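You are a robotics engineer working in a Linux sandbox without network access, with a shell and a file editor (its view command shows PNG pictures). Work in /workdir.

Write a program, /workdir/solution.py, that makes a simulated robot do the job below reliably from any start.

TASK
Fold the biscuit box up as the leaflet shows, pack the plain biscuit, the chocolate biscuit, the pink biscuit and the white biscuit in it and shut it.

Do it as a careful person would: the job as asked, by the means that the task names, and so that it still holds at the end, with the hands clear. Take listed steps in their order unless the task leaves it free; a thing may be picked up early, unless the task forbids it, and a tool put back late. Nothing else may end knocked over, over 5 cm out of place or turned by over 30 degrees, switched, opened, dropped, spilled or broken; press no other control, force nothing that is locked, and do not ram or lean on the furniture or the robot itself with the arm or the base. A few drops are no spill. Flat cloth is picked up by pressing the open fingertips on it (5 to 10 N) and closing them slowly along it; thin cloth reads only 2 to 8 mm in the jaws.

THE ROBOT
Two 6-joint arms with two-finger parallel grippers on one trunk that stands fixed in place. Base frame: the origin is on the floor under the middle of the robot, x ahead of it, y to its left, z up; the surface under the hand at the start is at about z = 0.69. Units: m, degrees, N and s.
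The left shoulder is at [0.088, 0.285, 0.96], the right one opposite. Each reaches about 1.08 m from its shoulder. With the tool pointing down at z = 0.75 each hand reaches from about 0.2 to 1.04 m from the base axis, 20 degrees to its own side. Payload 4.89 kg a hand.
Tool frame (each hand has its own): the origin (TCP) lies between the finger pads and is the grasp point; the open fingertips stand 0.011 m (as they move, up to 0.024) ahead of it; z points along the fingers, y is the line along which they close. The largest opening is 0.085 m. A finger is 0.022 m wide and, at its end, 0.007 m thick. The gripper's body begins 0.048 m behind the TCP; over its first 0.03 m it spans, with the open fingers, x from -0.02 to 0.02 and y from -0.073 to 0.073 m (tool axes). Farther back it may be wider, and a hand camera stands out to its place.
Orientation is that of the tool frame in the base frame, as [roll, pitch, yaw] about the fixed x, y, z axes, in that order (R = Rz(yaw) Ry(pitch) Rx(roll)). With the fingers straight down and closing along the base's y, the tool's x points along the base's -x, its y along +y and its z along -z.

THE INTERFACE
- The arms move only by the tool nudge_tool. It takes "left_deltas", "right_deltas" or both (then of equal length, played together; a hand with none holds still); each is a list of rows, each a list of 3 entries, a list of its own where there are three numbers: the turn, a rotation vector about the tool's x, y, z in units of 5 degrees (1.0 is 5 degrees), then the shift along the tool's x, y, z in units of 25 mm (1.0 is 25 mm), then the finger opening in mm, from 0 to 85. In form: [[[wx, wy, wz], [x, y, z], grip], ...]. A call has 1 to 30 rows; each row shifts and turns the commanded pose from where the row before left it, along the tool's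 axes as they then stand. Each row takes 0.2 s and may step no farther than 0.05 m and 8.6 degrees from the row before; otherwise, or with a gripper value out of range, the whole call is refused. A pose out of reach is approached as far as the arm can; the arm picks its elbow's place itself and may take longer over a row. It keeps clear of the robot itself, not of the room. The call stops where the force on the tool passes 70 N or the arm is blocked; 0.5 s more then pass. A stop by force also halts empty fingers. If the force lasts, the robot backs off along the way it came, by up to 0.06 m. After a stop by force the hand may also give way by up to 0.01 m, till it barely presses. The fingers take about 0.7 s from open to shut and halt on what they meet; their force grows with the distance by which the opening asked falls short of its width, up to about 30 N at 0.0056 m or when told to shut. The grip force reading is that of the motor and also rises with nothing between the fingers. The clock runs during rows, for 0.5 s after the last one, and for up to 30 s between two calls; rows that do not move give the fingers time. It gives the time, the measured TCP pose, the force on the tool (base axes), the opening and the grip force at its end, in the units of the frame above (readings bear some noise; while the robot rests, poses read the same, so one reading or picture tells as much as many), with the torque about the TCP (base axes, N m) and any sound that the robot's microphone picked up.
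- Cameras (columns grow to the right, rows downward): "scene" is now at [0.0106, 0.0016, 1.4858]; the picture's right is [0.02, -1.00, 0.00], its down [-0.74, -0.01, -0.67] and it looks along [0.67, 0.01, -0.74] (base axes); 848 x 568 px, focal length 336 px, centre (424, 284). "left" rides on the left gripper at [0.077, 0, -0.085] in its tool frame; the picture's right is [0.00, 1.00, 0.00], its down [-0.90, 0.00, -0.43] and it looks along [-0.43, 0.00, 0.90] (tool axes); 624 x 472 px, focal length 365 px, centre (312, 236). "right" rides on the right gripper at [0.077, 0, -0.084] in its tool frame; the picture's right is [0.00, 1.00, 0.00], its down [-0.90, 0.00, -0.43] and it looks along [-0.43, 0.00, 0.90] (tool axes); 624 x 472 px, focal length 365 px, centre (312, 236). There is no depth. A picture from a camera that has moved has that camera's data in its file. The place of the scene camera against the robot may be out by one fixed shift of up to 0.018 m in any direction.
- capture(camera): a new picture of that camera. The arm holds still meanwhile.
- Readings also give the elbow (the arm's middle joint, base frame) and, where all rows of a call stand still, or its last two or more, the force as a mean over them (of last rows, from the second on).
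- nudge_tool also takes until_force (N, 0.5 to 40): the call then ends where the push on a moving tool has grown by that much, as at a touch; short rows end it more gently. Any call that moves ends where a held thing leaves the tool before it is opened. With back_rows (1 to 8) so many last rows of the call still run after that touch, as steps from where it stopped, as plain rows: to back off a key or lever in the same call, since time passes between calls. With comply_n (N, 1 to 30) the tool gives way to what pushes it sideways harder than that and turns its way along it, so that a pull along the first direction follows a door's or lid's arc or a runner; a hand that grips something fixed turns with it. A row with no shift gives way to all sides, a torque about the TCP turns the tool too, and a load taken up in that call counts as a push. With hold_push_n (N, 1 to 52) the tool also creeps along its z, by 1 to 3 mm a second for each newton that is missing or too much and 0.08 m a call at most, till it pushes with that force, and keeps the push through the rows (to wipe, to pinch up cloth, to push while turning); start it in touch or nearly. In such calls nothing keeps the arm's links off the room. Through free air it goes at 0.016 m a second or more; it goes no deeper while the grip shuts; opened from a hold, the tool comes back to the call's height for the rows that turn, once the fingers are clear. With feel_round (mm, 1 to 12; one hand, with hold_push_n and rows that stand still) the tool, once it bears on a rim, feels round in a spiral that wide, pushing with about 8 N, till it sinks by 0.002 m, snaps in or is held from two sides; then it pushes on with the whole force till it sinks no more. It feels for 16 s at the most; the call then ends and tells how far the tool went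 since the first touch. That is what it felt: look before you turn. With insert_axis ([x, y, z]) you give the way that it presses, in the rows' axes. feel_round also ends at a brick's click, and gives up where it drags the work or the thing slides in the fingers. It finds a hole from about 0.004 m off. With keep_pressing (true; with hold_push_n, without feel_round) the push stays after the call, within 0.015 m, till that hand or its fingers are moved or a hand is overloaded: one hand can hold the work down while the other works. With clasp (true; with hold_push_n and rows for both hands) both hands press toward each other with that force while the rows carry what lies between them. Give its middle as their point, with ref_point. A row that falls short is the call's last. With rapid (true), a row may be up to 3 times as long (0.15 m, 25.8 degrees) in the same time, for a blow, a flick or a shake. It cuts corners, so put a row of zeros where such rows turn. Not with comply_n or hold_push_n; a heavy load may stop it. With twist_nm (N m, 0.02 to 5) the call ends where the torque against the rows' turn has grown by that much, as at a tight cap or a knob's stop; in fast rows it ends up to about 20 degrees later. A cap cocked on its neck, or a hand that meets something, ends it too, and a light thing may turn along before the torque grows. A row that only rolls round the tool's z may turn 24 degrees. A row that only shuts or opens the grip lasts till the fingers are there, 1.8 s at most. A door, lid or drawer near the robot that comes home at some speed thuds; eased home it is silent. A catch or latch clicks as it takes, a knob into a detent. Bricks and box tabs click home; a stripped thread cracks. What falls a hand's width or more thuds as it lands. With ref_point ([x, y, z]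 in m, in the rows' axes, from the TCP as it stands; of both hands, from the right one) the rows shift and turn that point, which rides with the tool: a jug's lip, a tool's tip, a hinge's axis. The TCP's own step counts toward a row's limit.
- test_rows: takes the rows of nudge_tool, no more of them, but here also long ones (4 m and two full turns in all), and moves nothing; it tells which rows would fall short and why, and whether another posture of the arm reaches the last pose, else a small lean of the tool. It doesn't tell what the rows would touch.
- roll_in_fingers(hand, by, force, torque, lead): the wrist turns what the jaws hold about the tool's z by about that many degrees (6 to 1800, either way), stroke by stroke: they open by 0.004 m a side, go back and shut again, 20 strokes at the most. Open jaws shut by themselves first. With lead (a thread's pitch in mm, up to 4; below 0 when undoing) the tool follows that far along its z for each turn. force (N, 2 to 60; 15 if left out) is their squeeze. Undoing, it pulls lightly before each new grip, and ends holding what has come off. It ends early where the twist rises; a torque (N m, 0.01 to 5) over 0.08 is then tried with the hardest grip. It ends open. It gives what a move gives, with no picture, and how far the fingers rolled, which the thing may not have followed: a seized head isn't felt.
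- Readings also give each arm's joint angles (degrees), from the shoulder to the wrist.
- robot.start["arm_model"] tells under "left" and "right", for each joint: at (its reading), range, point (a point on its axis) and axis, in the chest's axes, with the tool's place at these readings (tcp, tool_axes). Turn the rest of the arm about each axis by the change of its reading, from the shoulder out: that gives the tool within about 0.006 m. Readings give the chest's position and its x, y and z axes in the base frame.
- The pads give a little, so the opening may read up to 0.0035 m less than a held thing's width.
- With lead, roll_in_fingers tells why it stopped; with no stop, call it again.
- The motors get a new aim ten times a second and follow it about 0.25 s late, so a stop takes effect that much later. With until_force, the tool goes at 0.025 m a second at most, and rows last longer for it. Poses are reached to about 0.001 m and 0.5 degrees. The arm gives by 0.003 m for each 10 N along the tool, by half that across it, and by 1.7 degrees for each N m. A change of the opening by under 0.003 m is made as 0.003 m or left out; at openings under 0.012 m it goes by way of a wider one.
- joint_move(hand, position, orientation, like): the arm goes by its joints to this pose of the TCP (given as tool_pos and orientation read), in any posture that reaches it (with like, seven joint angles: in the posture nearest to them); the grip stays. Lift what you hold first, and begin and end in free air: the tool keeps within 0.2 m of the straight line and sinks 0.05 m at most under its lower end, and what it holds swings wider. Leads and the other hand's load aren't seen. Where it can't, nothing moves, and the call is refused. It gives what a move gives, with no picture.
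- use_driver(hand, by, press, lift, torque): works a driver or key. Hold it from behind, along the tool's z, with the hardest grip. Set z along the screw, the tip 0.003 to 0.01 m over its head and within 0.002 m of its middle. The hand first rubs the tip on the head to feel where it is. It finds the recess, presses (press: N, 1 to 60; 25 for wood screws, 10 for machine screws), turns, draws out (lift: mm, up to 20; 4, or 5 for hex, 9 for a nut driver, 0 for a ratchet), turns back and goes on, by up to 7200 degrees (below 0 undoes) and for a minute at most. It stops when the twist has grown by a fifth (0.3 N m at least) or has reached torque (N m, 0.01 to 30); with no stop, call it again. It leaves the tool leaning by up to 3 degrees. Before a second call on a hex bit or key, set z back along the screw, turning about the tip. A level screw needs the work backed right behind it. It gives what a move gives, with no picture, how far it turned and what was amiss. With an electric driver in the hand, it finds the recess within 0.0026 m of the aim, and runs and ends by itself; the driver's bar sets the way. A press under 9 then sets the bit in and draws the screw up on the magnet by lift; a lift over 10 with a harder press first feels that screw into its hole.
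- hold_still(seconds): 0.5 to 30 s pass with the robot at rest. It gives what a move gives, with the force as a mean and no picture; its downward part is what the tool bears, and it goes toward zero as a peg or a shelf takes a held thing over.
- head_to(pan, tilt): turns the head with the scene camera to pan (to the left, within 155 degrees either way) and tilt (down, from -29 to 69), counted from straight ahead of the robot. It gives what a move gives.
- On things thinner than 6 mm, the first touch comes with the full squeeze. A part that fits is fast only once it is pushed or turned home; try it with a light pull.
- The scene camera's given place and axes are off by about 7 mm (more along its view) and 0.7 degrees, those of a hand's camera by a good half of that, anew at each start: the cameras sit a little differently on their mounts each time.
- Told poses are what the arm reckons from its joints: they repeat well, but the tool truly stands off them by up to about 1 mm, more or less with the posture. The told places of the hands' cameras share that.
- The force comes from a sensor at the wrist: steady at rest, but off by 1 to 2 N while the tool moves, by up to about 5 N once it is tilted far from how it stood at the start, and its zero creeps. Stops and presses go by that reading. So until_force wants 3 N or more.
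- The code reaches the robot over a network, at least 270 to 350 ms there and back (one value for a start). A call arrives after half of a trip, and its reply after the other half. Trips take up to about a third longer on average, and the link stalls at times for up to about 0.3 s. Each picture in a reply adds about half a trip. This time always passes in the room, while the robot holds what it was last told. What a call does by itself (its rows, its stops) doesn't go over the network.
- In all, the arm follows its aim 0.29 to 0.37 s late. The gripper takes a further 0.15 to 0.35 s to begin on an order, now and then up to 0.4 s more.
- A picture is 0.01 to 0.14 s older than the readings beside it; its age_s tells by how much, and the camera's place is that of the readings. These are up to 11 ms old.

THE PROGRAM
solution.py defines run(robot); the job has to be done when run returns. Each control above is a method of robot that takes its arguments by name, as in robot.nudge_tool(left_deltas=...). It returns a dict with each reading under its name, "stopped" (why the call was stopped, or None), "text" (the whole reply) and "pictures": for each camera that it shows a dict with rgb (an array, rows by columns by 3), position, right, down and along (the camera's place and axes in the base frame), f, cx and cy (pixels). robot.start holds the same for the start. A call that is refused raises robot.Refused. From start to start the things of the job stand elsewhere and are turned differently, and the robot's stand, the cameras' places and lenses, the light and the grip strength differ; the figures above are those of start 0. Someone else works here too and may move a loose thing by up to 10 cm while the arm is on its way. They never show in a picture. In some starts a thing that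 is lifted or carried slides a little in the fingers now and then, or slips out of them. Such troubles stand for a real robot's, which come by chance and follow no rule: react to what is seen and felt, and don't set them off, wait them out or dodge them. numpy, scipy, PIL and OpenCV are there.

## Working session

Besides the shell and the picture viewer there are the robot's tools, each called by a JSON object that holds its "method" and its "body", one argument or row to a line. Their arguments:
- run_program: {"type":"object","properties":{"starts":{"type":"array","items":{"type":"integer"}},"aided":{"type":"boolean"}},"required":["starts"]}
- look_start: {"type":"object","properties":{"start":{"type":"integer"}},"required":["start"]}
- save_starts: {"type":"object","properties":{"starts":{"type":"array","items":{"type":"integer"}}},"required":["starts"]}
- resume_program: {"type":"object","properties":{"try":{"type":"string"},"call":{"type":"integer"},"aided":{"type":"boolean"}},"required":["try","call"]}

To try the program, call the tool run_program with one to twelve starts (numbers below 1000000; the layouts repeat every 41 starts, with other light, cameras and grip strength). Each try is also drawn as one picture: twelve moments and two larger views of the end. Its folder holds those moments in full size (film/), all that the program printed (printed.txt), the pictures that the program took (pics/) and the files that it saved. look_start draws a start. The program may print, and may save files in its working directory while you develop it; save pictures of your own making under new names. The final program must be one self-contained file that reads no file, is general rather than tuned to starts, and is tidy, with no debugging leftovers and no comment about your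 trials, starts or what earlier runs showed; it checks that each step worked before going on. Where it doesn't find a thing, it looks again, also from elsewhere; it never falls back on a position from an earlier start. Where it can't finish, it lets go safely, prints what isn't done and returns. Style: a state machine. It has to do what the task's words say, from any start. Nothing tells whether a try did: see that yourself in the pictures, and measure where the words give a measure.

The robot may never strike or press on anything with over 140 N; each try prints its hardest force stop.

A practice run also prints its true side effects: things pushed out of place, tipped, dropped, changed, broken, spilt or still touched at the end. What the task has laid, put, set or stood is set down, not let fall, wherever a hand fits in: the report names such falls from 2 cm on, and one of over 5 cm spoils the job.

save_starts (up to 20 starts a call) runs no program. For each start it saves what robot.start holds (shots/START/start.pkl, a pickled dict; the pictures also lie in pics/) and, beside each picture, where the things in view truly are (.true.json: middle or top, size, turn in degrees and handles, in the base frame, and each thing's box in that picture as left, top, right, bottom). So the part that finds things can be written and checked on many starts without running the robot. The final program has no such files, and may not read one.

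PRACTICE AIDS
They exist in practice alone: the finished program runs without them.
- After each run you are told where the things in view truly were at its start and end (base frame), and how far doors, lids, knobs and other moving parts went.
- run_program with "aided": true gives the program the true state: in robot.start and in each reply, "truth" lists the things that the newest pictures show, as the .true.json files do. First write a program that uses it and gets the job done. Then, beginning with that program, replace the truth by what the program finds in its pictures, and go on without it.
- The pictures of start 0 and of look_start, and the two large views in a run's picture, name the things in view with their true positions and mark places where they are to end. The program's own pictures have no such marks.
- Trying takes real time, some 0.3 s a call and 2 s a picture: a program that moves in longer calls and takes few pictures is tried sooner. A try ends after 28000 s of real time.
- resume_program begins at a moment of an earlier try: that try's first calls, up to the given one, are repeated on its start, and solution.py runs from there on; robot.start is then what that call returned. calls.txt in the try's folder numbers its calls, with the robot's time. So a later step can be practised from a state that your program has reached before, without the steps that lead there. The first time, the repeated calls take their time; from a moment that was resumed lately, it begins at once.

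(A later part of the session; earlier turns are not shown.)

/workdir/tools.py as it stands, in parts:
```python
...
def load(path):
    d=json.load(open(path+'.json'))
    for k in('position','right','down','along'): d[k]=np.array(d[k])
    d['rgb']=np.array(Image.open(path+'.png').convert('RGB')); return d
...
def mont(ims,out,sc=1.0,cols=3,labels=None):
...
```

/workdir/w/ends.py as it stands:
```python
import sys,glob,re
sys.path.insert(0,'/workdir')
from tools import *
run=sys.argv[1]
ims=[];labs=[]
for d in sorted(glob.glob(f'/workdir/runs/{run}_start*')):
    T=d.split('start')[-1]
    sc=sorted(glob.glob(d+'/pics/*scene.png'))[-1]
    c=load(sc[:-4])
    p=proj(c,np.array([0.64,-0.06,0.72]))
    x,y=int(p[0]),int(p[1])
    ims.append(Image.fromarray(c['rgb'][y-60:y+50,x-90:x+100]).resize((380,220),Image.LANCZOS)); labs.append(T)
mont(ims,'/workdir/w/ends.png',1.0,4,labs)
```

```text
truly, at the start (base frame, m): biscuit box middle [0.731, -0.271, 0.691], turned -95.0 degrees; plain biscuit middle [0.593, 0.03, 0.708], turned -134.0 degrees; biscuit box inside top [0.733, -0.271, 0.693], turned -95.0 degrees; chocolate biscuit middle [0.655, -0.028, 0.708], turned -84.0 degrees; pink biscuit middle [0.658, 0.096, 0.708], turned -34.0 degrees; white biscuit middle [0.721, 0.038, 0.708], turned 16.0 degrees; biscuit box right front ear middle [0.62, -0.374, 0.691], turned to -0.0 degrees (shut 90.0, open 0.0); biscuit box inner wall middle [0.572, -0.257, 0.691], turned to -0.0 degrees (shut 90.0, open 0.0); biscuit box wall top middle [0.601, -0.26, 0.691], turned to -0.0 degrees (shut 90.0, open 0.0); biscuit box front wall middle [0.63, -0.262, 0.691], turned to -0.0 degrees (shut 90.0, open 0.0); biscuit box right side middle [0.722, -0.383, 0.691], turned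 to -0.0 degrees (shut 90.0, open 0.0); biscuit box left front ear middle [0.639, -0.151, 0.691], turned to -0.0 degrees (shut 90.0, open 0.0); biscuit tray middle [0.656, 0.033, 0.694], turned -44.0 degrees; box leaflet middle [0.963, 0.082, 0.823], turned -96.0 degrees; biscuit box left side middle [0.741, -0.159, 0.691], turned to -0.0 degrees (shut 90.0, open 0.0); biscuit box right back ear middle [0.823, -0.391, 0.691], turned to 0.0 degrees (shut 90.0, open 0.0)
truly, at the end (base frame, m): biscuit box middle [0.677, -0.222, 0.691], turned -165.0 degrees; plain biscuit middle [0.722, -0.244, 0.707], turned -126.0 degrees; biscuit box inside top [0.677, -0.223, 0.693], turned -165.0 degrees; chocolate biscuit middle [0.635, -0.204, 0.707], turned -77.0 degrees; pink biscuit middle [0.654, -0.261, 0.707], turned -27.0 degrees; white biscuit middle [0.707, -0.186, 0.707], turned 23.0 degrees; biscuit box right back ear middle [0.639, -0.308, 0.717], turned to 89.4 degrees (shut 90.0, open 0.0); biscuit box right lid wing middle [0.599, -0.246, 0.724], turned to 91.4 degrees (shut 90.0, open 0.0); biscuit box right side middle [0.593, -0.244, 0.717], turned to 89.2 degrees (shut 90.0, open 0.0); biscuit box back wall middle [0.697, -0.297, 0.717], turned to 87.5 degrees (shut 90.0, open 0.0); biscuit box lid middle [0.679, -0.229, 0.744], turned to 91.6 degrees (shut 90.0, open 0.0); biscuit box right front ear middle [0.602, -0.165, 0.717], turned to 89.6 degrees (shut 90.0, open 0.0); biscuit box wall top middle [0.658, -0.151, 0.743], turned to 87.8 degrees (shut 90.0, open 0.0); biscuit box left back ear middle [0.752, -0.278, 0.717], turned to 89.4 degrees (shut 90.0, open 0.0); biscuit box lid flap middle [0.66, -0.159, 0.724], turned to 87.9 degrees (shut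 90.0, open 0.0); biscuit box inner wall middle [0.659, -0.154, 0.718], turned to 91.4 degrees (shut 90.0, open 0.0)
truly, parts that move: biscuit box right front ear turns from 90 (shut) to 0 (open) degrees: -0 at the start, -3.4 to 150.4 on the way, 89.6 at the end; biscuit box inner wall turns from 90 (shut) to 0 (open) degrees: -0 at the start, -0 to 108 on the way, 91.4 at the end; biscuit box wall top turns from 90 (shut) to 0 (open) degrees: -0 at the start, -0 to 97.6 on the way, 87.8 at the end; biscuit box front wall turns from 90 (shut) to 0 (open) degrees: -0 at the start, -0.1 to 90.6 on the way, 89.4 at the end; biscuit box right side turns from 90 (shut) to 0 (open) degrees: -0 at the start, -0 to 136.2 on the way, 89.2 at the end; biscuit box left front ear turns from 90 (shut) to 0 (open) degrees: -0 at the start, -4.8 to 149.3 on the way, 89.6 at the end; biscuit box left side turns from 90 (shut) to 0 (open) degrees: -0 at the start, -0 to 136.9 on the way, 89.6 at the end; biscuit box right back ear turns from 90 (shut) to 0 (open) degrees: 0 at the start, -3.4 to 152.6 on the way, 89.4 at the end
The biscuits are packed and the box is shut.

start 260: the program ran to its end; ended at 1191 s after 447 calls; force stops 0; side effects: none; picture: runs/065_start260/film.png
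truly, at the start (base frame, m): biscuit box middle [0.61, -0.225, 0.691], turned -106.0 degrees; plain biscuit middle [0.776, 0.057, 0.708], turned 81.0 degrees; biscuit box inside top [0.612, -0.226, 0.693], turned -106.0 degrees; chocolate biscuit middle [0.691, 0.068, 0.708], turned 131.0 degrees; pink biscuit middle [0.76, -0.035, 0.708], turned -179.0 degrees; white biscuit middle [0.676, -0.023, 0.708], turned -129.0 degrees; biscuit box right front ear middle [0.481, -0.305, 0.691], turned to -0.0 degrees (shut 90.0, open 0.0); biscuit box right side middle [0.579, -0.333, 0.691], turned to 0.0 degrees (shut 90.0, open 0.0); biscuit box front wall middle [0.512, -0.197, 0.691], turned to -0.0 degrees (shut 90.0, open 0.0); biscuit box wall top middle [0.484, -0.189, 0.691], turned to -0.0 degrees (shut 90.0, open 0.0); biscuit box inner wall middle [0.457, -0.181, 0.691], turned to -0.0 degrees (shut 90.0, open 0.0); biscuit box right back ear middle [0.677, -0.361, 0.691], turned to 0.0 degrees (shut 90.0, open 0.0); biscuit box back wall middle [0.708, -0.253, 0.691], turned to -0.0 degrees (shut 90.0, open 0.0); biscuit box left front ear middle [0.542, -0.089, 0.691], turned to -0.0 degrees (shut 90.0, open 0.0); biscuit box left side middle [0.641, -0.117, 0.691], turned to -0.0 degrees (shut 90.0, open 0.0); biscuit tray middle [0.726, 0.017, 0.694], turned 171.0 degrees
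truly, at the end (base frame, m): biscuit box middle [0.616, -0.208, 0.691], turned 175.0 degrees; plain biscuit middle [0.649, -0.244, 0.707], turned 69.0 degrees; biscuit box inside top [0.616, -0.209, 0.693], turned 175.0 degrees; chocolate biscuit middle [0.58, -0.177, 0.707], turned 119.0 degrees; pink biscuit middle [0.576, -0.236, 0.707], turned 168.0 degrees; white biscuit middle [0.653, -0.185, 0.707], turned -141.0 degrees; biscuit box right back ear middle [0.551, -0.276, 0.717], turned to 89.4 degrees (shut 90.0, open 0.0); biscuit box back wall middle [0.609, -0.285, 0.717], turned to 87.4 degrees (shut 90.0, open 0.0); biscuit box right lid wing middle [0.535, -0.204, 0.725], turned to 92.1 degrees (shut 90.0, open 0.0); biscuit box right side middle [0.529, -0.2, 0.717], turned to 89.2 degrees (shut 90.0, open 0.0); biscuit box lid middle [0.615, -0.215, 0.744], turned to 91.4 degrees (shut 90.0, open 0.0); biscuit box left back ear middle [0.667, -0.286, 0.717], turned to 89.4 degrees (shut 90.0, open 0.0); biscuit box left lid wing middle [0.697, -0.218, 0.725], turned to 90.8 degrees (shut 90.0, open 0.0); biscuit box right front ear middle [0.565, -0.129, 0.717], turned to 89.6 degrees (shut 90.0, open 0.0); biscuit box wall top middle [0.622, -0.134, 0.743], turned to 88.1 degrees (shut 90.0, open 0.0); biscuit box left side middle [0.702, -0.215, 0.717], turned to 89.4 degrees (shut 90.0, open 0.0)
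truly, parts that move: biscuit box right front ear turns from 90 (shut) to 0 (open) degrees: -0 at the start, -6 to 150.2 on the way, 89.6 at the end; biscuit box right side turns from 90 (shut) to 0 (open) degrees: 0 at the start, 0 to 137.5 on the way, 89.2 at the end; biscuit box front wall turns from 90 (shut) to 0 (open) degrees: -0 at the start, -0 to 90.6 on the way, 89.4 at the end; biscuit box wall top turns from 90 (shut) to 0 (open) degrees: -0 at the start, -0 to 98 on the way, 88.1 at the end; biscuit box inner wall turns from 90 (shut) to 0 (open) degrees: -0 at the start, -0 to 109.2 on the way, 91.1 at the end; biscuit box right back ear turns from 90 (shut) to 0 (open) degrees: 0 at the start, -6 to 149.8 on the way, 89.4 at the end; biscuit box back wall turns from 90 (shut) to 0 (open) degrees: -0 at the start, -0.4 to 90.5 on the way, 87.4 at the end; biscuit box left front ear turns from 90 (shut) to 0 (open) degrees: -0 at the start, -5.6 to 148.7 on the way, 89.6 at the end
The biscuits are packed and the box is shut.

start 265: the program ran to its end; ended at 1170 s after 451 calls; force stops 0; side effects: none; picture: runs/065_start265/film.png
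truly, at the start (base frame, m): biscuit box middle [0.642, -0.214, 0.691], turned -98.0 degrees; plain biscuit middle [0.624, 0.115, 0.708], turned 166.0 degrees; biscuit box inside top [0.644, -0.214, 0.693], turned -98.0 degrees; chocolate biscuit middle [0.605, 0.032, 0.708], turned -144.0 degrees; pink biscuit middle [0.714, 0.091, 0.708], turned -94.0 degrees; white biscuit middle [0.695, 0.008, 0.708], turned -44.0 degrees; biscuit box right back ear middle [0.727, -0.34, 0.691], turned to 0.0 degrees (shut 90.0, open 0.0); biscuit box right side middle [0.626, -0.325, 0.691], turned to -0.0 degrees (shut 90.0, open 0.0); box leaflet middle [0.925, 0.134, 0.823], turned -90.0 degrees; biscuit box right lid wing middle [0.828, -0.344, 0.691], turned to 0.0 degrees (shut 90.0, open 0.0); biscuit box right front ear middle [0.525, -0.31, 0.691], turned to -0.0 degrees (shut 90.0, open 0.0); biscuit box back wall middle [0.743, -0.229, 0.691], turned to -0.0 degrees (shut 90.0, open 0.0); biscuit box lid middle [0.839, -0.243, 0.691], turned to 0.0 degrees (shut 90.0, open 0.0); biscuit tray middle [0.659, 0.062, 0.694], turned -104.0 degrees; biscuit box front wall middle [0.541, -0.199, 0.691], turned to -0.0 degrees (shut 90.0, open 0.0); biscuit box wall top middle [0.513, -0.195, 0.691], turned to -0.0 degrees (shut 90.0, open 0.0)
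truly, at the end (base frame, m): biscuit box middle [0.623, -0.193, 0.691], turned 180.0 degrees; plain biscuit middle [0.66, -0.225, 0.707], turned 157.0 degrees; biscuit box inside top [0.623, -0.195, 0.693], turned 180.0 degrees; chocolate biscuit middle [0.588, -0.166, 0.707], turned -151.0 degrees; pink biscuit middle [0.589, -0.224, 0.707], turned -101.0 degrees; white biscuit middle [0.659, -0.167, 0.707], turned -51.0 degrees; biscuit box right back ear middle [0.565, -0.266, 0.717], turned to 89.4 degrees (shut 90.0, open 0.0); biscuit box back wall middle [0.623, -0.271, 0.717], turned to 87.5 degrees (shut 90.0, open 0.0); biscuit box right lid wing middle [0.542, -0.197, 0.724], turned to 93.2 degrees (shut 90.0, open 0.0); biscuit box right side middle [0.537, -0.193, 0.717], turned to 89.2 degrees (shut 90.0, open 0.0); biscuit box lid middle [0.623, -0.2, 0.743], turned to 91.9 degrees (shut 90.0, open 0.0); biscuit box left back ear middle [0.681, -0.267, 0.717], turned to 89.4 degrees (shut 90.0, open 0.0); biscuit box right front ear middle [0.566, -0.119, 0.717], turned to 89.6 degrees (shut 90.0, open 0.0); biscuit box left lid wing middle [0.704, -0.197, 0.724], turned to 92.9 degrees (shut 90.0, open 0.0); biscuit box wall top middle [0.624, -0.119, 0.743], turned to 86.8 degrees (shut 90.0, open 0.0); biscuit box lid flap middle [0.624, -0.128, 0.723], turned to 87.7 degrees (shut 90.0, open 0.0)
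truly, parts that move: biscuit box right back ear turns from 90 (shut) to 0 (open) degrees: 0 at the start, -6.8 to 149 on the way, 89.4 at the end; biscuit box right side turns from 90 (shut) to 0 (open) degrees: -0 at the start, -0 to 137.9 on the way, 89.2 at the end; biscuit box right lid wing turns from 90 (shut) to 0 (open) degrees: 0 at the start, 0 to 155.8 on the way, 93.2 at the end; biscuit box right front ear turns from 90 (shut) to 0 (open) degrees: -0 at the start, -6.8 to 151.9 on the way, 89.6 at the end; biscuit box back wall turns from 90 (shut) to 0 (open) degrees: -0 at the start, -0.3 to 90 on the way, 87.5 at the end; biscuit box lid turns from 90 (shut) to 0 (open) degrees: 0 at the start, -2.7 to 91.9 on the way, 91.9 at the end; biscuit box front wall turns from 90 (shut) to 0 (open) degrees: -0 at the start, -0 to 90.5 on the way, 89.4 at the end; biscuit box wall top turns from 90 (shut) to 0 (open) degrees: -0 at the start, -0 to 97.4 on the way, 86.8 at the end
The biscuits are packed and the box is shut.

start 266: the program ran to its end; ended at 1167 s after 456 calls; force stops 0; side effects: none; picture: runs/065_start266/film.png
truly, at the start (base frame, m): biscuit box middle [0.567, -0.124, 0.691], turned -108.0 degrees; plain biscuit middle [0.595, 0.076, 0.708], turned -90.0 degrees; biscuit box inside top [0.569, -0.124, 0.693], turned -108.0 degrees; chocolate biscuit middle [0.68, 0.078, 0.708], turned -40.0 degrees; pink biscuit middle [0.596, 0.169, 0.708], turned 10.0 degrees; white biscuit middle [0.681, 0.171, 0.708], turned 60.0 degrees; box leaflet middle [0.868, 0.259, 0.823], turned -87.0 degrees; biscuit box right side middle [0.532, -0.23, 0.691], turned to 0.0 degrees (shut 90.0, open 0.0); biscuit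 box right front ear middle [0.435, -0.198, 0.691], turned to -0.0 degrees (shut 90.0, open 0.0); biscuit box right back ear middle [0.629, -0.262, 0.691], turned to 0.0 degrees (shut 90.0, open 0.0); biscuit box front wall middle [0.47, -0.092, 0.691], turned to -0.0 degrees (shut 90.0, open 0.0); biscuit box wall top middle [0.442, -0.083, 0.691], turned to -0.0 degrees (shut 90.0, open 0.0); biscuit box back wall middle [0.664, -0.155, 0.691], turned to -0.0 degrees (shut 90.0, open 0.0); biscuit box inner wall middle [0.415, -0.074, 0.691], turned to -0.0 degrees (shut 90.0, open 0.0); biscuit box left side middle [0.602, -0.017, 0.691], turned to -0.0 degrees (shut 90.0, open 0.0); biscuit box right lid wing middle [0.728, -0.283, 0.691], turned to 0.0 degrees (shut 90.0, open 0.0)
truly, at the end (base frame, m): biscuit box middle [0.623, -0.126, 0.691], turned -180.0 degrees; plain biscuit middle [0.663, -0.161, 0.707], turned -97.0 degrees; biscuit box inside top [0.623, -0.128, 0.693], turned -180.0 degrees; chocolate biscuit middle [0.591, -0.102, 0.707], turned -47.0 degrees; pink biscuit middle [0.592, -0.161, 0.707], turned 2.0 degrees; white biscuit middle [0.662, -0.101, 0.707], turned 53.0 degrees; biscuit box right back ear middle [0.565, -0.2, 0.717], turned to 89.4 degrees (shut 90.0, open 0.0); biscuit box back wall middle [0.623, -0.204, 0.717], turned to 87.4 degrees (shut 90.0, open 0.0); biscuit box right lid wing middle [0.542, -0.13, 0.725], turned to 92.8 degrees (shut 90.0, open 0.0); biscuit box right side middle [0.536, -0.126, 0.717], turned to 89.1 degrees (shut 90.0, open 0.0); biscuit box left back ear middle [0.681, -0.2, 0.717], turned to 89.5 degrees (shut 90.0, open 0.0); biscuit box lid middle [0.623, -0.133, 0.744], turned to 91.1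 degrees (shut 90.0, open 0.0); biscuit tray middle [0.638, 0.124, 0.694], turned 0.0 degrees; cooling rack middle [0.72, 0.7, 0.699], turned -92.0 degrees; biscuit box left lid wing middle [0.704, -0.13, 0.725], turned to 92.0 degrees (shut 90.0, open 0.0)
truly, parts that move: biscuit box right side turns from 90 (shut) to 0 (open) degrees: 0 at the start, 0 to 137.6 on the way, 89.1 at the end; biscuit box right front ear turns from 90 (shut) to 0 (open) degrees: -0 at the start, -6.2 to 151.6 on the way, 89.6 at the end; biscuit box right back ear turns from 90 (shut) to 0 (open) degrees: 0 at the start, -6.2 to 148.7 on the way, 89.4 at the end; biscuit box front wall turns from 90 (shut) to 0 (open) degrees: -0 at the start, -0 to 90.5 on the way, 89.4 at the end; biscuit box wall top turns from 90 (shut) to 0 (open) degrees: -0 at the start, -0 to 97.5 on the way, 87.1 at the end; biscuit box back wall turns from 90 (shut) to 0 (open) degrees: -0 at the start, -0 to 90.5 on the way, 87.4 at the end; biscuit box inner wall turns from 90 (shut) to 0 (open) degrees: -0 at the start, -0 to 108.6 on the way, 92.1 at the end; biscuit box left side turns from 90 (shut) to 0 (open) degrees: -0 at the start, -0 to 136.4 on the way, 89.7 at the end
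The biscuits are packed and the box is shut.

start 272: the program ran to its end; ended at 1166 s after 442 calls; force stops 0; side effects: none; picture: runs/065_start272/film.png
truly, at the start (base frame, m): biscuit box middle [0.685, -0.219, 0.691], turned -107.0 degrees; plain biscuit middle [0.725, 0.0, 0.708], turned 8.0 degrees; biscuit box inside top [0.687, -0.22, 0.693], turned -107.0 degrees; chocolate biscuit middle [0.711, 0.084, 0.708], turned 58.0 degrees; pink biscuit middle [0.632, -0.011, 0.708], turned 108.0 degrees; white biscuit middle [0.619, 0.073, 0.708], turned 158.0 degrees; biscuit tray middle [0.672, 0.037, 0.694], turned 98.0 degrees; biscuit box right side middle [0.652, -0.326, 0.691], turned to 0.0 degrees (shut 90.0, open 0.0); biscuit box right front ear middle [0.554, -0.295, 0.691], turned to -0.0 degrees (shut 90.0, open 0.0); biscuit box left front ear middle [0.621, -0.081, 0.691], turned to -0.0 degrees (shut 90.0, open 0.0); biscuit box right back ear middle [0.749, -0.356, 0.691], turned to 0.0 degrees (shut 90.0, open 0.0); biscuit box front wall middle [0.588, -0.188, 0.691], turned to -0.0 degrees (shut 90.0, open 0.0); biscuit box left side middle [0.719, -0.112, 0.691], turned to -0.0 degrees (shut 90.0, open 0.0); box leaflet middle [0.966, 0.128, 0.823], turned -95.0 degrees; biscuit box wall top middle [0.56, -0.18, 0.691], turned to -0.0 degrees (shut 90.0, open 0.0); biscuit box back wall middle [0.783, -0.25, 0.691], turned to -0.0 degrees (shut 90.0, open 0.0)
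truly, at the end (base frame, m): biscuit box middle [0.632, -0.188, 0.691], turned 180.0 degrees; plain biscuit middle [0.669, -0.222, 0.707], turned 0.0 degrees; biscuit box inside top [0.632, -0.19, 0.693], turned 180.0 degrees; chocolate biscuit middle [0.6, -0.161, 0.707], turned 50.0 degrees; pink biscuit middle [0.596, -0.22, 0.707], turned 100.0 degrees; white biscuit middle [0.666, -0.161, 0.707], turned 151.0 degrees; biscuit box right back ear middle [0.573, -0.261, 0.717], turned to 89.4 degrees (shut 90.0, open 0.0); biscuit box back wall middle [0.631, -0.266, 0.717], turned to 87.4 degrees (shut 90.0, open 0.0); biscuit box right lid wing middle [0.55, -0.191, 0.725], turned to 92.0 degrees (shut 90.0, open 0.0); biscuit box right side middle [0.545, -0.188, 0.717], turned to 89.2 degrees (shut 90.0, open 0.0); biscuit box lid middle [0.631, -0.195, 0.744], turned to 91.3 degrees (shut 90.0, open 0.0); biscuit box left back ear middle [0.689, -0.262, 0.717], turned to 89.4 degrees (shut 90.0, open 0.0); biscuit box right front ear middle [0.574, -0.114, 0.717], turned to 89.6 degrees (shut 90.0, open 0.0); biscuit box left lid wing middle [0.713, -0.192, 0.725], turned to 90.1 degrees (shut 90.0, open 0.0); biscuit box wall top middle [0.632, -0.115, 0.743], turned to 88.4 degrees (shut 90.0, open 0.0); biscuit box lid flap middle [0.632, -0.123, 0.724], turned to 88.2 degrees (shut 90.0, open 0.0)
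truly, parts that move: biscuit box right side turns from 90 (shut) to 0 (open) degrees: 0 at the start, 0 to 137.5 on the way, 89.2 at the end; biscuit box right front ear turns from 90 (shut) to 0 (open) degrees: -0 at the start, -6.1 to 150.4 on the way, 89.6 at the end; biscuit box left front ear turns from 90 (shut) to 0 (open) degrees: -0 at the start, -5.1 to 150.3 on the way, 89.6 at the end; biscuit box right back ear turns from 90 (shut) to 0 (open) degrees: 0 at the start, -6.1 to 147.9 on the way, 89.4 at the end; biscuit box front wall turns from 90 (shut) to 0 (open) degrees: -0 at the start, -0 to 90.6 on the way, 89.4 at the end; biscuit box left side turns from 90 (shut) to 0 (open) degrees: -0 at the start, -0 to 137 on the way, 89.8 at the end; biscuit box wall top turns from 90 (shut) to 0 (open) degrees: -0 at the start, -0 to 97.4 on the way, 88.4 at the end; biscuit box back wall turns from 90 (shut) to 0 (open) degrees: -0 at the start, -0.3 to 89.7 on the way, 87.4 at the end
The biscuits are packed and the box is shut.

start 274: the program ran to its end; ended at 1143 s after 448 calls; force stops 0; side effects: none; picture: runs/065_start274/film.png
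truly, at the start (base frame, m): biscuit box middle [0.61, -0.21, 0.691], turned -101.0 degrees; plain biscuit middle [0.743, 0.014, 0.708], turned -13.0 degrees; biscuit box inside top [0.612, -0.21, 0.693], turned -101.0 degrees; chocolate biscuit middle [0.76, 0.098, 0.708], turned 37.0 degrees; pink biscuit middle [0.653, 0.036, 0.708], turned 87.0 degrees; white biscuit middle [0.669, 0.119, 0.708], turned 137.0 degrees; biscuit box right back ear middle [0.688, -0.34, 0.691], turned to 0.0 degrees (shut 90.0, open 0.0); biscuit box right side middle [0.588, -0.32, 0.691], turned to -0.0 degrees (shut 90.0, open 0.0); biscuit box right lid wing middle [0.788, -0.349, 0.691], turned to 0.0 degrees (shut 90.0, open 0.0); biscuit box back wall middle [0.71, -0.23, 0.691], turned to -0.0 degrees (shut 90.0, open 0.0); biscuit tray middle [0.707, 0.067, 0.694], turned 77.0 degrees; biscuit box right front ear middle [0.487, -0.299, 0.691], turned to -0.0 degrees (shut 90.0, open 0.0); box leaflet middle [0.941, 0.165, 0.823], turned -91.0 degrees; biscuit box lid middle [0.805, -0.249, 0.691], turned to 0.0 degrees (shut 90.0, open 0.0); biscuit box front wall middle [0.51, -0.189, 0.691], turned to -0.0 degrees (shut 90.0, open 0.0); biscuit box lid flap middle [0.896, -0.268, 0.691], turned to 0.0 degrees (shut 90.0, open 0.0)
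truly, at the end (base frame, m): biscuit box middle [0.609, -0.175, 0.691], turned -180.0 degrees; plain biscuit middle [0.647, -0.207, 0.707], turned -18.0 degrees; biscuit box inside top [0.609, -0.177, 0.693], turned -180.0 degrees; chocolate biscuit middle [0.574, -0.15, 0.707], turned 31.0 degrees; pink biscuit middle [0.576, -0.208, 0.707], turned 82.0 degrees; white biscuit middle [0.645, -0.147, 0.707], turned 132.0 degrees; biscuit box right back ear middle [0.551, -0.249, 0.717], turned to 89.4 degrees (shut 90.0, open 0.0); biscuit box back wall middle [0.609, -0.253, 0.717], turned to 87.4 degrees (shut 90.0, open 0.0); biscuit box right lid wing middle [0.527, -0.18, 0.725], turned to 90.6 degrees (shut 90.0, open 0.0); biscuit box right side middle [0.522, -0.176, 0.717], turned to 89.1 degrees (shut 90.0, open 0.0); biscuit box lid middle [0.609, -0.183, 0.744], turned to 91.2 degrees (shut 90.0, open 0.0); biscuit box left back ear middle [0.667, -0.249, 0.717], turned to 89.4 degrees (shut 90.0, open 0.0); biscuit box left lid wing middle [0.69, -0.179, 0.725], turned to 92.0 degrees (shut 90.0, open 0.0); biscuit box right front ear middle [0.551, -0.102, 0.717], turned to 89.6 degrees (shut 90.0, open 0.0); biscuit box wall top middle [0.608, -0.102, 0.743], turned to 87.1 degrees (shut 90.0, open 0.0); biscuit box left side middle [0.695, -0.175, 0.717], turned to 89.7 degrees (shut 90.0, open 0.0)
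truly, parts that move: biscuit box right back ear turns from 90 (shut) to 0 (open) degrees: 0 at the start, -3.3 to 150.2 on the way, 89.4 at the end; biscuit box right side turns from 90 (shut) to 0 (open) degrees: -0 at the start, -0 to 136.2 on the way, 89.1 at the end; biscuit box right lid wing turns from 90 (shut) to 0 (open) degrees: 0 at the start, 0 to 151.9 on the way, 90.6 at the end; biscuit box back wall turns from 90 (shut) to 0 (open) degrees: -0 at the start, -0.2 to 90.5 on the way, 87.4 at the end; biscuit box right front ear turns from 90 (shut) to 0 (open) degrees: -0 at the start, -3.3 to 150.1 on the way, 89.6 at the end; biscuit box lid turns from 90 (shut) to 0 (open) degrees: 0 at the start, -2.7 to 91.2 on the way, 91.2 at the end; biscuit box front wall turns from 90 (shut) to 0 (open) degrees: -0 at the start, -0 to 90.6 on the way, 89.4 at the end; biscuit box lid flap turns from 90 (shut) to 0 (open) degrees: 0 at the start, 0 to 102.6 on the way, 88.3 at the end
The biscuits are packed and the box is shut.

start 278: the program ran to its end; ended at 1232 s after 479 calls; force stops 0; side effects: none; picture: runs/065_start278/film.png
truly, at the start (base frame, m): biscuit box middle [0.755, -0.25, 0.691], turned -101.0 degrees; plain biscuit middle [0.732, -0.041, 0.708], turned -50.0 degrees; biscuit box inside top [0.756, -0.25, 0.693], turned -101.0 degrees; chocolate biscuit middle [0.795, 0.016, 0.708], turned 0.0 degrees; pink biscuit middle [0.673, 0.031, 0.708], turned 50.0 degrees; white biscuit middle [0.736, 0.087, 0.708], turned 100.0 degrees; biscuit box right side middle [0.733, -0.36, 0.691], turned to -0.0 degrees (shut 90.0, open 0.0); biscuit box right front ear middle [0.633, -0.341, 0.691], turned to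 -0.0 degrees (shut 90.0, open 0.0); biscuit box right back ear middle [0.833, -0.379, 0.691], turned to 0.0 degrees (shut 90.0, open 0.0); biscuit box front wall middle [0.654, -0.231, 0.691], turned to -0.0 degrees (shut 90.0, open 0.0); biscuit box back wall middle [0.855, -0.269, 0.691], turned to -0.0 degrees (shut 90.0, open 0.0); biscuit box wall top middle [0.626, -0.225, 0.691], turned to -0.0 degrees (shut 90.0, open 0.0); biscuit box inner wall middle [0.598, -0.22, 0.691], turned to -0.0 degrees (shut 90.0, open 0.0); biscuit box left side middle [0.776, -0.14, 0.691], turned to -0.0 degrees (shut 90.0, open 0.0); biscuit box right lid wing middle [0.934, -0.388, 0.691], turned to 0.0 degrees (shut 90.0, open 0.0); biscuit box left front ear middle [0.675, -0.121, 0.691], turned to -0.0 degrees (shut 90.0, open 0.0)
truly, at the end (base frame, m): biscuit box middle [0.674, -0.2, 0.691], turned 170.0 degrees; plain biscuit middle [0.704, -0.237, 0.707], turned -67.0 degrees; biscuit box inside top [0.674, -0.201, 0.693], turned 170.0 degrees; chocolate biscuit middle [0.642, -0.167, 0.707], turned -16.0 degrees; pink biscuit middle [0.633, -0.225, 0.707], turned 34.0 degrees; white biscuit middle [0.714, -0.18, 0.707], turned 84.0 degrees; biscuit box right back ear middle [0.604, -0.262, 0.717], turned to 89.4 degrees (shut 90.0, open 0.0); biscuit box back wall middle [0.661, -0.276, 0.717], turned to 87.4 degrees (shut 90.0, open 0.0); biscuit box right lid wing middle [0.593, -0.189, 0.725], turned to 90.3 degrees (shut 90.0, open 0.0); biscuit box right side middle [0.588, -0.185, 0.717], turned to 89.2 degrees (shut 90.0, open 0.0); biscuit box lid middle [0.673, -0.207, 0.744], turned to 91.3 degrees (shut 90.0, open 0.0); biscuit box left back ear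 middle [0.719, -0.282, 0.717], turned to 89.4 degrees (shut 90.0, open 0.0); biscuit box right front ear middle [0.63, -0.118, 0.717], turned to 89.6 degrees (shut 90.0, open 0.0); biscuit box left lid wing middle [0.754, -0.217, 0.725], turned to 92.1 degrees (shut 90.0, open 0.0); biscuit box wall top middle [0.687, -0.127, 0.743], turned to 88.2 degrees (shut 90.0, open 0.0); biscuit box left side middle [0.76, -0.215, 0.717], turned to 89.5 degrees (shut 90.0, open 0.0)
truly, parts that move: biscuit box right side turns from 90 (shut) to 0 (open) degrees: -0 at the start, -0 to 138.3 on the way, 89.2 at the end; biscuit box right front ear turns from 90 (shut) to 0 (open) degrees: -0 at the start, -7.6 to 147.5 on the way, 89.6 at the end; biscuit box right back ear turns from 90 (shut) to 0 (open) degrees: 0 at the start, -7.6 to 148.7 on the way, 89.4 at the end; biscuit box front wall turns from 90 (shut) to 0 (open) degrees: -0 at the start, -0 to 90.5 on the way, 89.4 at the end; biscuit box back wall turns from 90 (shut) to 0 (open) degrees: -0 at the start, -0 to 89.7 on the way, 87.4 at the end; biscuit box wall top turns from 90 (shut) to 0 (open) degrees: -0 at the start, -0 to 98 on the way, 88.2 at the end; biscuit box inner wall turns from 90 (shut) to 0 (open) degrees: -0 at the start, -0 to 107.9 on the way, 91 at the end; biscuit box left side turns from 90 (shut) to 0 (open) degrees: -0 at the start, -0 to 136.5 on the way, 89.5 at the end
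Setback while rolling the inner wall over into its slots: the inner wall has not come down against the front wall
The biscuits are packed and the box is shut.

start 284: the program ran to its end; ended at 1121 s after 440 calls; force stops 0; side effects: none; picture: runs/065_start284/film.png
truly, at the start (base frame, m): biscuit box middle [0.647, -0.149, 0.691], turned -93.0 degrees; plain biscuit middle [0.581, 0.156, 0.708], turned -172.0 degrees; biscuit box inside top [0.649, -0.15, 0.693], turned -93.0 degrees; chocolate biscuit middle [0.595, 0.072, 0.708], turned -122.0 degrees; pink biscuit middle [0.674, 0.168, 0.708], turned -72.0 degrees; white biscuit middle [0.688, 0.084, 0.708], turned -22.0 degrees; biscuit box right back ear middle [0.743, -0.266, 0.691], turned to 0.0 degrees (shut 90.0, open 0.0); biscuit box right side middle [0.641, -0.261, 0.691], turned to -0.0 degrees (shut 90.0, open 0.0); biscuit box right lid wing middle [0.844, -0.261, 0.691], turned to 0.0 degrees (shut 90.0, open 0.0); biscuit box back wall middle [0.749, -0.155, 0.691], turned to -0.0 degrees (shut 90.0, open 0.0); biscuit box lid middle [0.846, -0.159, 0.691], turned to 0.0 degrees (shut 90.0, open 0.0); biscuit box right front ear middle [0.539, -0.256, 0.691], turned to -0.0 degrees (shut 90.0, open 0.0); biscuit box front wall middle [0.545, -0.144, 0.691], turned to -0.0 degrees (shut 90.0, open 0.0); biscuit box left back ear middle [0.754, -0.043, 0.691], turned to 0.0 degrees (shut 90.0, open 0.0); biscuit box lid flap middle [0.938, -0.164, 0.691], turned to 0.0 degrees (shut 90.0, open 0.0); biscuit box wall top middle [0.516, -0.143, 0.691], turned to -0.0 degrees (shut 90.0, open 0.0)
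truly, at the end (base frame, m): biscuit box middle [0.625, -0.121, 0.691], turned 180.0 degrees; plain biscuit middle [0.661, -0.153, 0.707], turned -179.0 degrees; biscuit box inside top [0.625, -0.123, 0.693], turned 180.0 degrees; chocolate biscuit middle [0.588, -0.094, 0.707], turned -129.0 degrees; pink biscuit middle [0.588, -0.154, 0.707], turned -79.0 degrees; white biscuit middle [0.662, -0.095, 0.707], turned -28.0 degrees; biscuit box right back ear middle [0.567, -0.195, 0.717], turned to 89.4 degrees (shut 90.0, open 0.0); biscuit box back wall middle [0.625, -0.199, 0.717], turned to 87.5 degrees (shut 90.0, open 0.0); biscuit box right lid wing middle [0.544, -0.125, 0.724], turned to 91.7 degrees (shut 90.0, open 0.0); biscuit box right side middle [0.538, -0.121, 0.717], turned to 89.2 degrees (shut 90.0, open 0.0); biscuit box left back ear middle [0.683, -0.195, 0.717], turned to 89.4 degrees (shut 90.0, open 0.0); biscuit box lid middle [0.625, -0.128, 0.744], turned to 91.5 degrees (shut 90.0, open 0.0); biscuit tray middle [0.634, 0.12, 0.694], turned -82.0 degrees; cooling rack middle [0.77, 0.65, 0.699], turned -92.0 degrees; biscuit box left lid wing middle [0.706, -0.125, 0.724], turned to 92.4 degrees (shut 90.0, open 0.0)
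truly, parts that move: biscuit box right back ear turns from 90 (shut) to 0 (open) degrees: 0 at the start, -3.9 to 147.6 on the way, 89.4 at the end; biscuit box right side turns from 90 (shut) to 0 (open) degrees: -0 at the start, -0 to 136.5 on the way, 89.2 at the end; biscuit box right lid wing turns from 90 (shut) to 0 (open) degrees: 0 at the start, 0 to 154.1 on the way, 91.7 at the end; biscuit box back wall turns from 90 (shut) to 0 (open) degrees: -0 at the start, -0.1 to 89.9 on the way, 87.5 at the end; biscuit box lid turns from 90 (shut) to 0 (open) degrees: 0 at the start, -2.7 to 91.5 on the way, 91.5 at the end; biscuit box right front ear turns from 90 (shut) to 0 (open) degrees: -0 at the start, -3.9 to 147.6 on the way, 89.6 at the end; biscuit box front wall turns from 90 (shut) to 0 (open) degrees: -0 at the start, -0 to 90.5 on the way, 89.4 at the end; biscuit box left back ear turns from 90 (shut) to 0 (open) degrees: 0 at the start, -5.9 to 149.7 on the way, 89.4 at the end
The biscuits are packed and the box is shut.

start 285: the program ran to its end; ended at 1149 s after 439 calls; force stops 0; side effects: none; picture: runs/065_start285/film.png
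truly, at the start (base frame, m): biscuit box middle [0.613, -0.237, 0.691], turned -101.0 degrees; plain biscuit middle [0.698, -0.014, 0.708], turned -5.0 degrees; biscuit box inside top [0.614, -0.237, 0.693], turned -101.0 degrees; chocolate biscuit middle [0.703, 0.071, 0.708], turned 45.0 degrees; pink biscuit middle [0.605, -0.005, 0.708], turned 95.0 degrees; white biscuit middle [0.61, 0.08, 0.708], turned 145.0 degrees; biscuit box right side middle [0.592, -0.347, 0.691], turned to -0.0 degrees (shut 90.0, open 0.0); biscuit box front wall middle [0.512, -0.217, 0.691], turned to -0.0 degrees (shut 90.0, open 0.0); biscuit box back wall middle [0.713, -0.256, 0.691], turned to -0.0 degrees (shut 90.0, open 0.0); biscuit box wall top middle [0.484, -0.212, 0.691], turned to -0.0 degrees (shut 90.0, open 0.0); biscuit box right front ear middle [0.491, -0.328, 0.691], turned to -0.0 degrees (shut 90.0, open 0.0); biscuit box left side middle [0.634, -0.126, 0.691], turned to -0.0 degrees (shut 90.0, open 0.0); biscuit box right back ear middle [0.692, -0.366, 0.691], turned to 0.0 degrees (shut 90.0, open 0.0); biscuit box inner wall middle [0.456, -0.207, 0.691], turned to -0.0 degrees (shut 90.0, open 0.0); biscuit box left front ear middle [0.533, -0.107, 0.691], turned to -0.0 degrees (shut 90.0, open 0.0); biscuit box left back ear middle [0.733, -0.146, 0.691], turned to 0.0 degrees (shut 90.0, open 0.0)
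truly, at the end (base frame, m): biscuit box middle [0.624, -0.206, 0.691], turned 180.0 degrees; plain biscuit middle [0.66, -0.239, 0.707], turned -12.0 degrees; biscuit box inside top [0.624, -0.208, 0.693], turned 180.0 degrees; chocolate biscuit middle [0.587, -0.179, 0.707], turned 38.0 degrees; pink biscuit middle [0.588, -0.239, 0.707], turned 88.0 degrees; white biscuit middle [0.658, -0.18, 0.707], turned 137.0 degrees; biscuit box right back ear middle [0.565, -0.279, 0.717], turned to 89.4 degrees (shut 90.0, open 0.0); biscuit box back wall middle [0.623, -0.284, 0.717], turned to 87.5 degrees (shut 90.0, open 0.0); biscuit box right lid wing middle [0.543, -0.209, 0.724], turned to 92.9 degrees (shut 90.0, open 0.0); biscuit box right side middle [0.537, -0.206, 0.717], turned to 89.2 degrees (shut 90.0, open 0.0); biscuit box lid middle [0.624, -0.213, 0.743], turned to 91.8 degrees (shut 90.0, open 0.0); biscuit box left back ear middle [0.682, -0.28, 0.717], turned to 89.8 degrees (shut 90.0, open 0.0); biscuit box right front ear middle [0.567, -0.132, 0.717], turned to 89.6 degrees (shut 90.0, open 0.0); biscuit box wall top middle [0.625, -0.133, 0.743], turned to 88.6 degrees (shut 90.0, open 0.0); biscuit box left lid wing middle [0.705, -0.211, 0.724], turned to 91.9 degrees (shut 90.0, open 0.0); biscuit box lid flap middle [0.625, -0.141, 0.723], turned to 87.8 degrees (shut 90.0, open 0.0)
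truly, parts that move: biscuit box right side turns from 90 (shut) to 0 (open) degrees: -0 at the start, -0 to 137.8 on the way, 89.2 at the end; biscuit box front wall turns from 90 (shut) to 0 (open) degrees: -0 at the start, -0 to 90.6 on the way, 89.4 at the end; biscuit box back wall turns from 90 (shut) to 0 (open) degrees: -0 at the start, -0.1 to 89.6 on the way, 87.5 at the end; biscuit box wall top turns from 90 (shut) to 0 (open) degrees: -0 at the start, -0 to 98 on the way, 88.6 at the end; biscuit box right front ear turns from 90 (shut) to 0 (open) degrees: -0 at the start, -6.7 to 149.8 on the way, 89.6 at the end; biscuit box left side turns from 90 (shut) to 0 (open) degrees: -0 at the start, -0 to 136.8 on the way, 89.6 at the end; biscuit box right back ear turns from 90 (shut) to 0 (open) degrees: 0 at the start, -6.6 to 148.4 on the way, 89.4 at the end; biscuit box inner wall turns from 90 (shut) to 0 (open) degrees: -0 at the start, -0 to 108.4 on the way, 90.6 at the end
The biscuits are packed and the box is shut.
```

```bash
cd /workdir && cmp solution.py runs/065_start278/solution.py && cmp solution.py w/job_065.py && echo "solution.py is the file that ran" && python3 w/ends.py 065 && grep -c Setback runs/065_*/printed.txt && python3 - <<'EOF'
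import glob
from tools import *
ps=[p[:-4] for p in sorted(glob.glob('runs/065_start278/pics/*.png')) if 200<int(p.split('/')[-1][:3])<295]
print([p.split('/')[-1] for p in ps])
mont([load(p)['rgb'] for p in ps[:6]],'w/tmp.png',0.6,3,[p.split('/')[-1] for p in ps[:6]])
EOF
```

```text
solution.py is the file that ran
runs/065_start248/printed.txt:0
runs/065_start249/printed.txt:0
runs/065_start251/printed.txt:0
runs/065_start257/printed.txt:0
runs/065_start260/printed.txt:0
runs/065_start265/printed.txt:0
runs/065_start266/printed.txt:0
runs/065_start272/printed.txt:0
runs/065_start274/printed.txt:0
runs/065_start278/printed.txt:1
runs/065_start284/printed.txt:0
runs/065_start285/printed.txt:0
['208_right', '240_right', '247_right', '275_left', '285_left', '290_right']
```

View /workdir/w/ends.png

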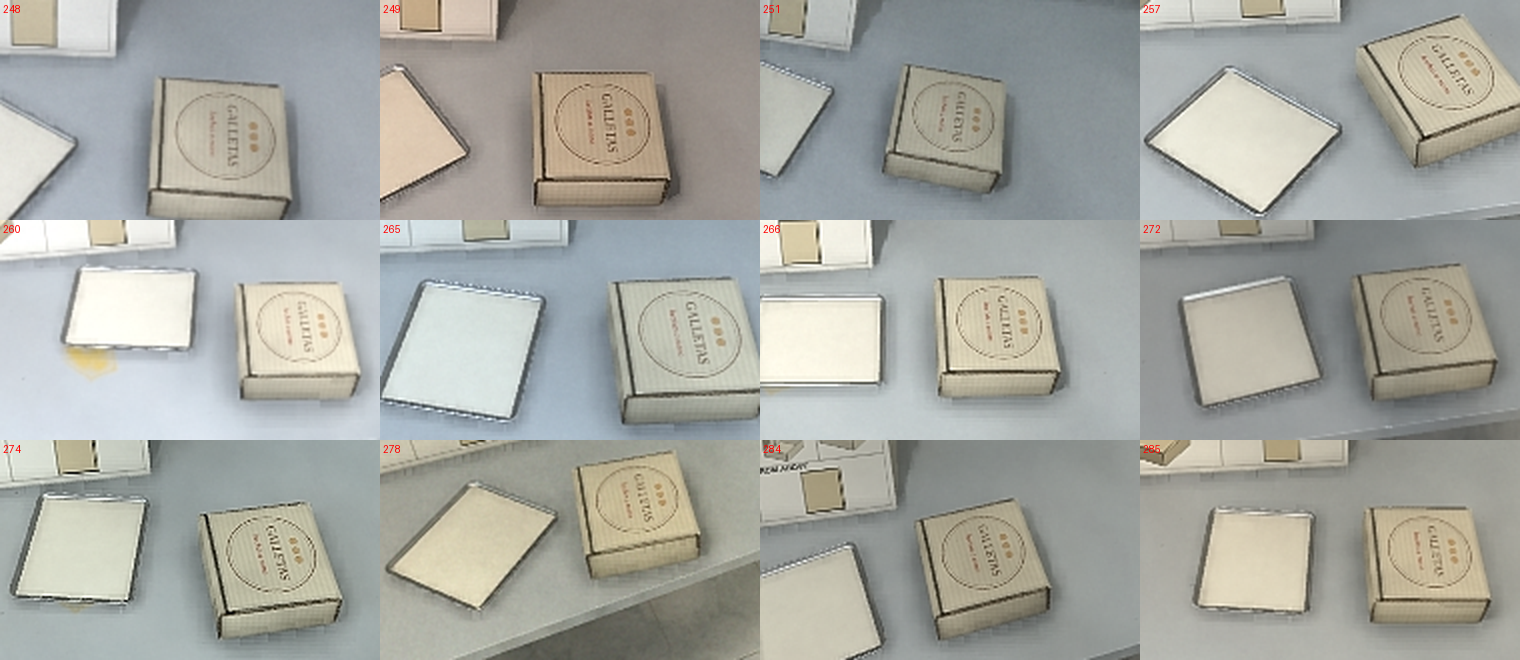

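View /workdir/w/tmp.png

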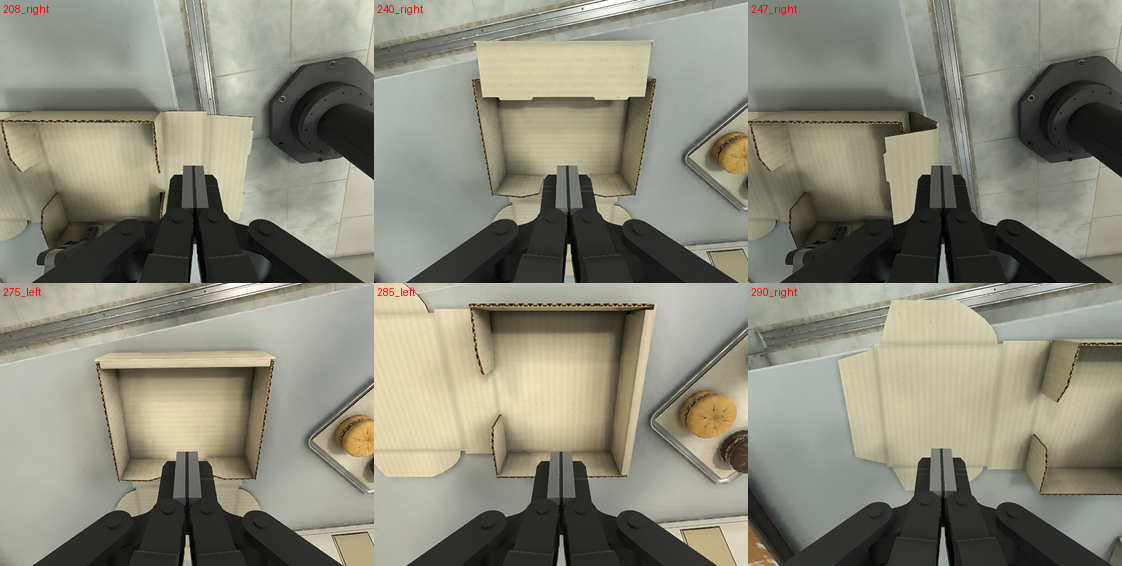

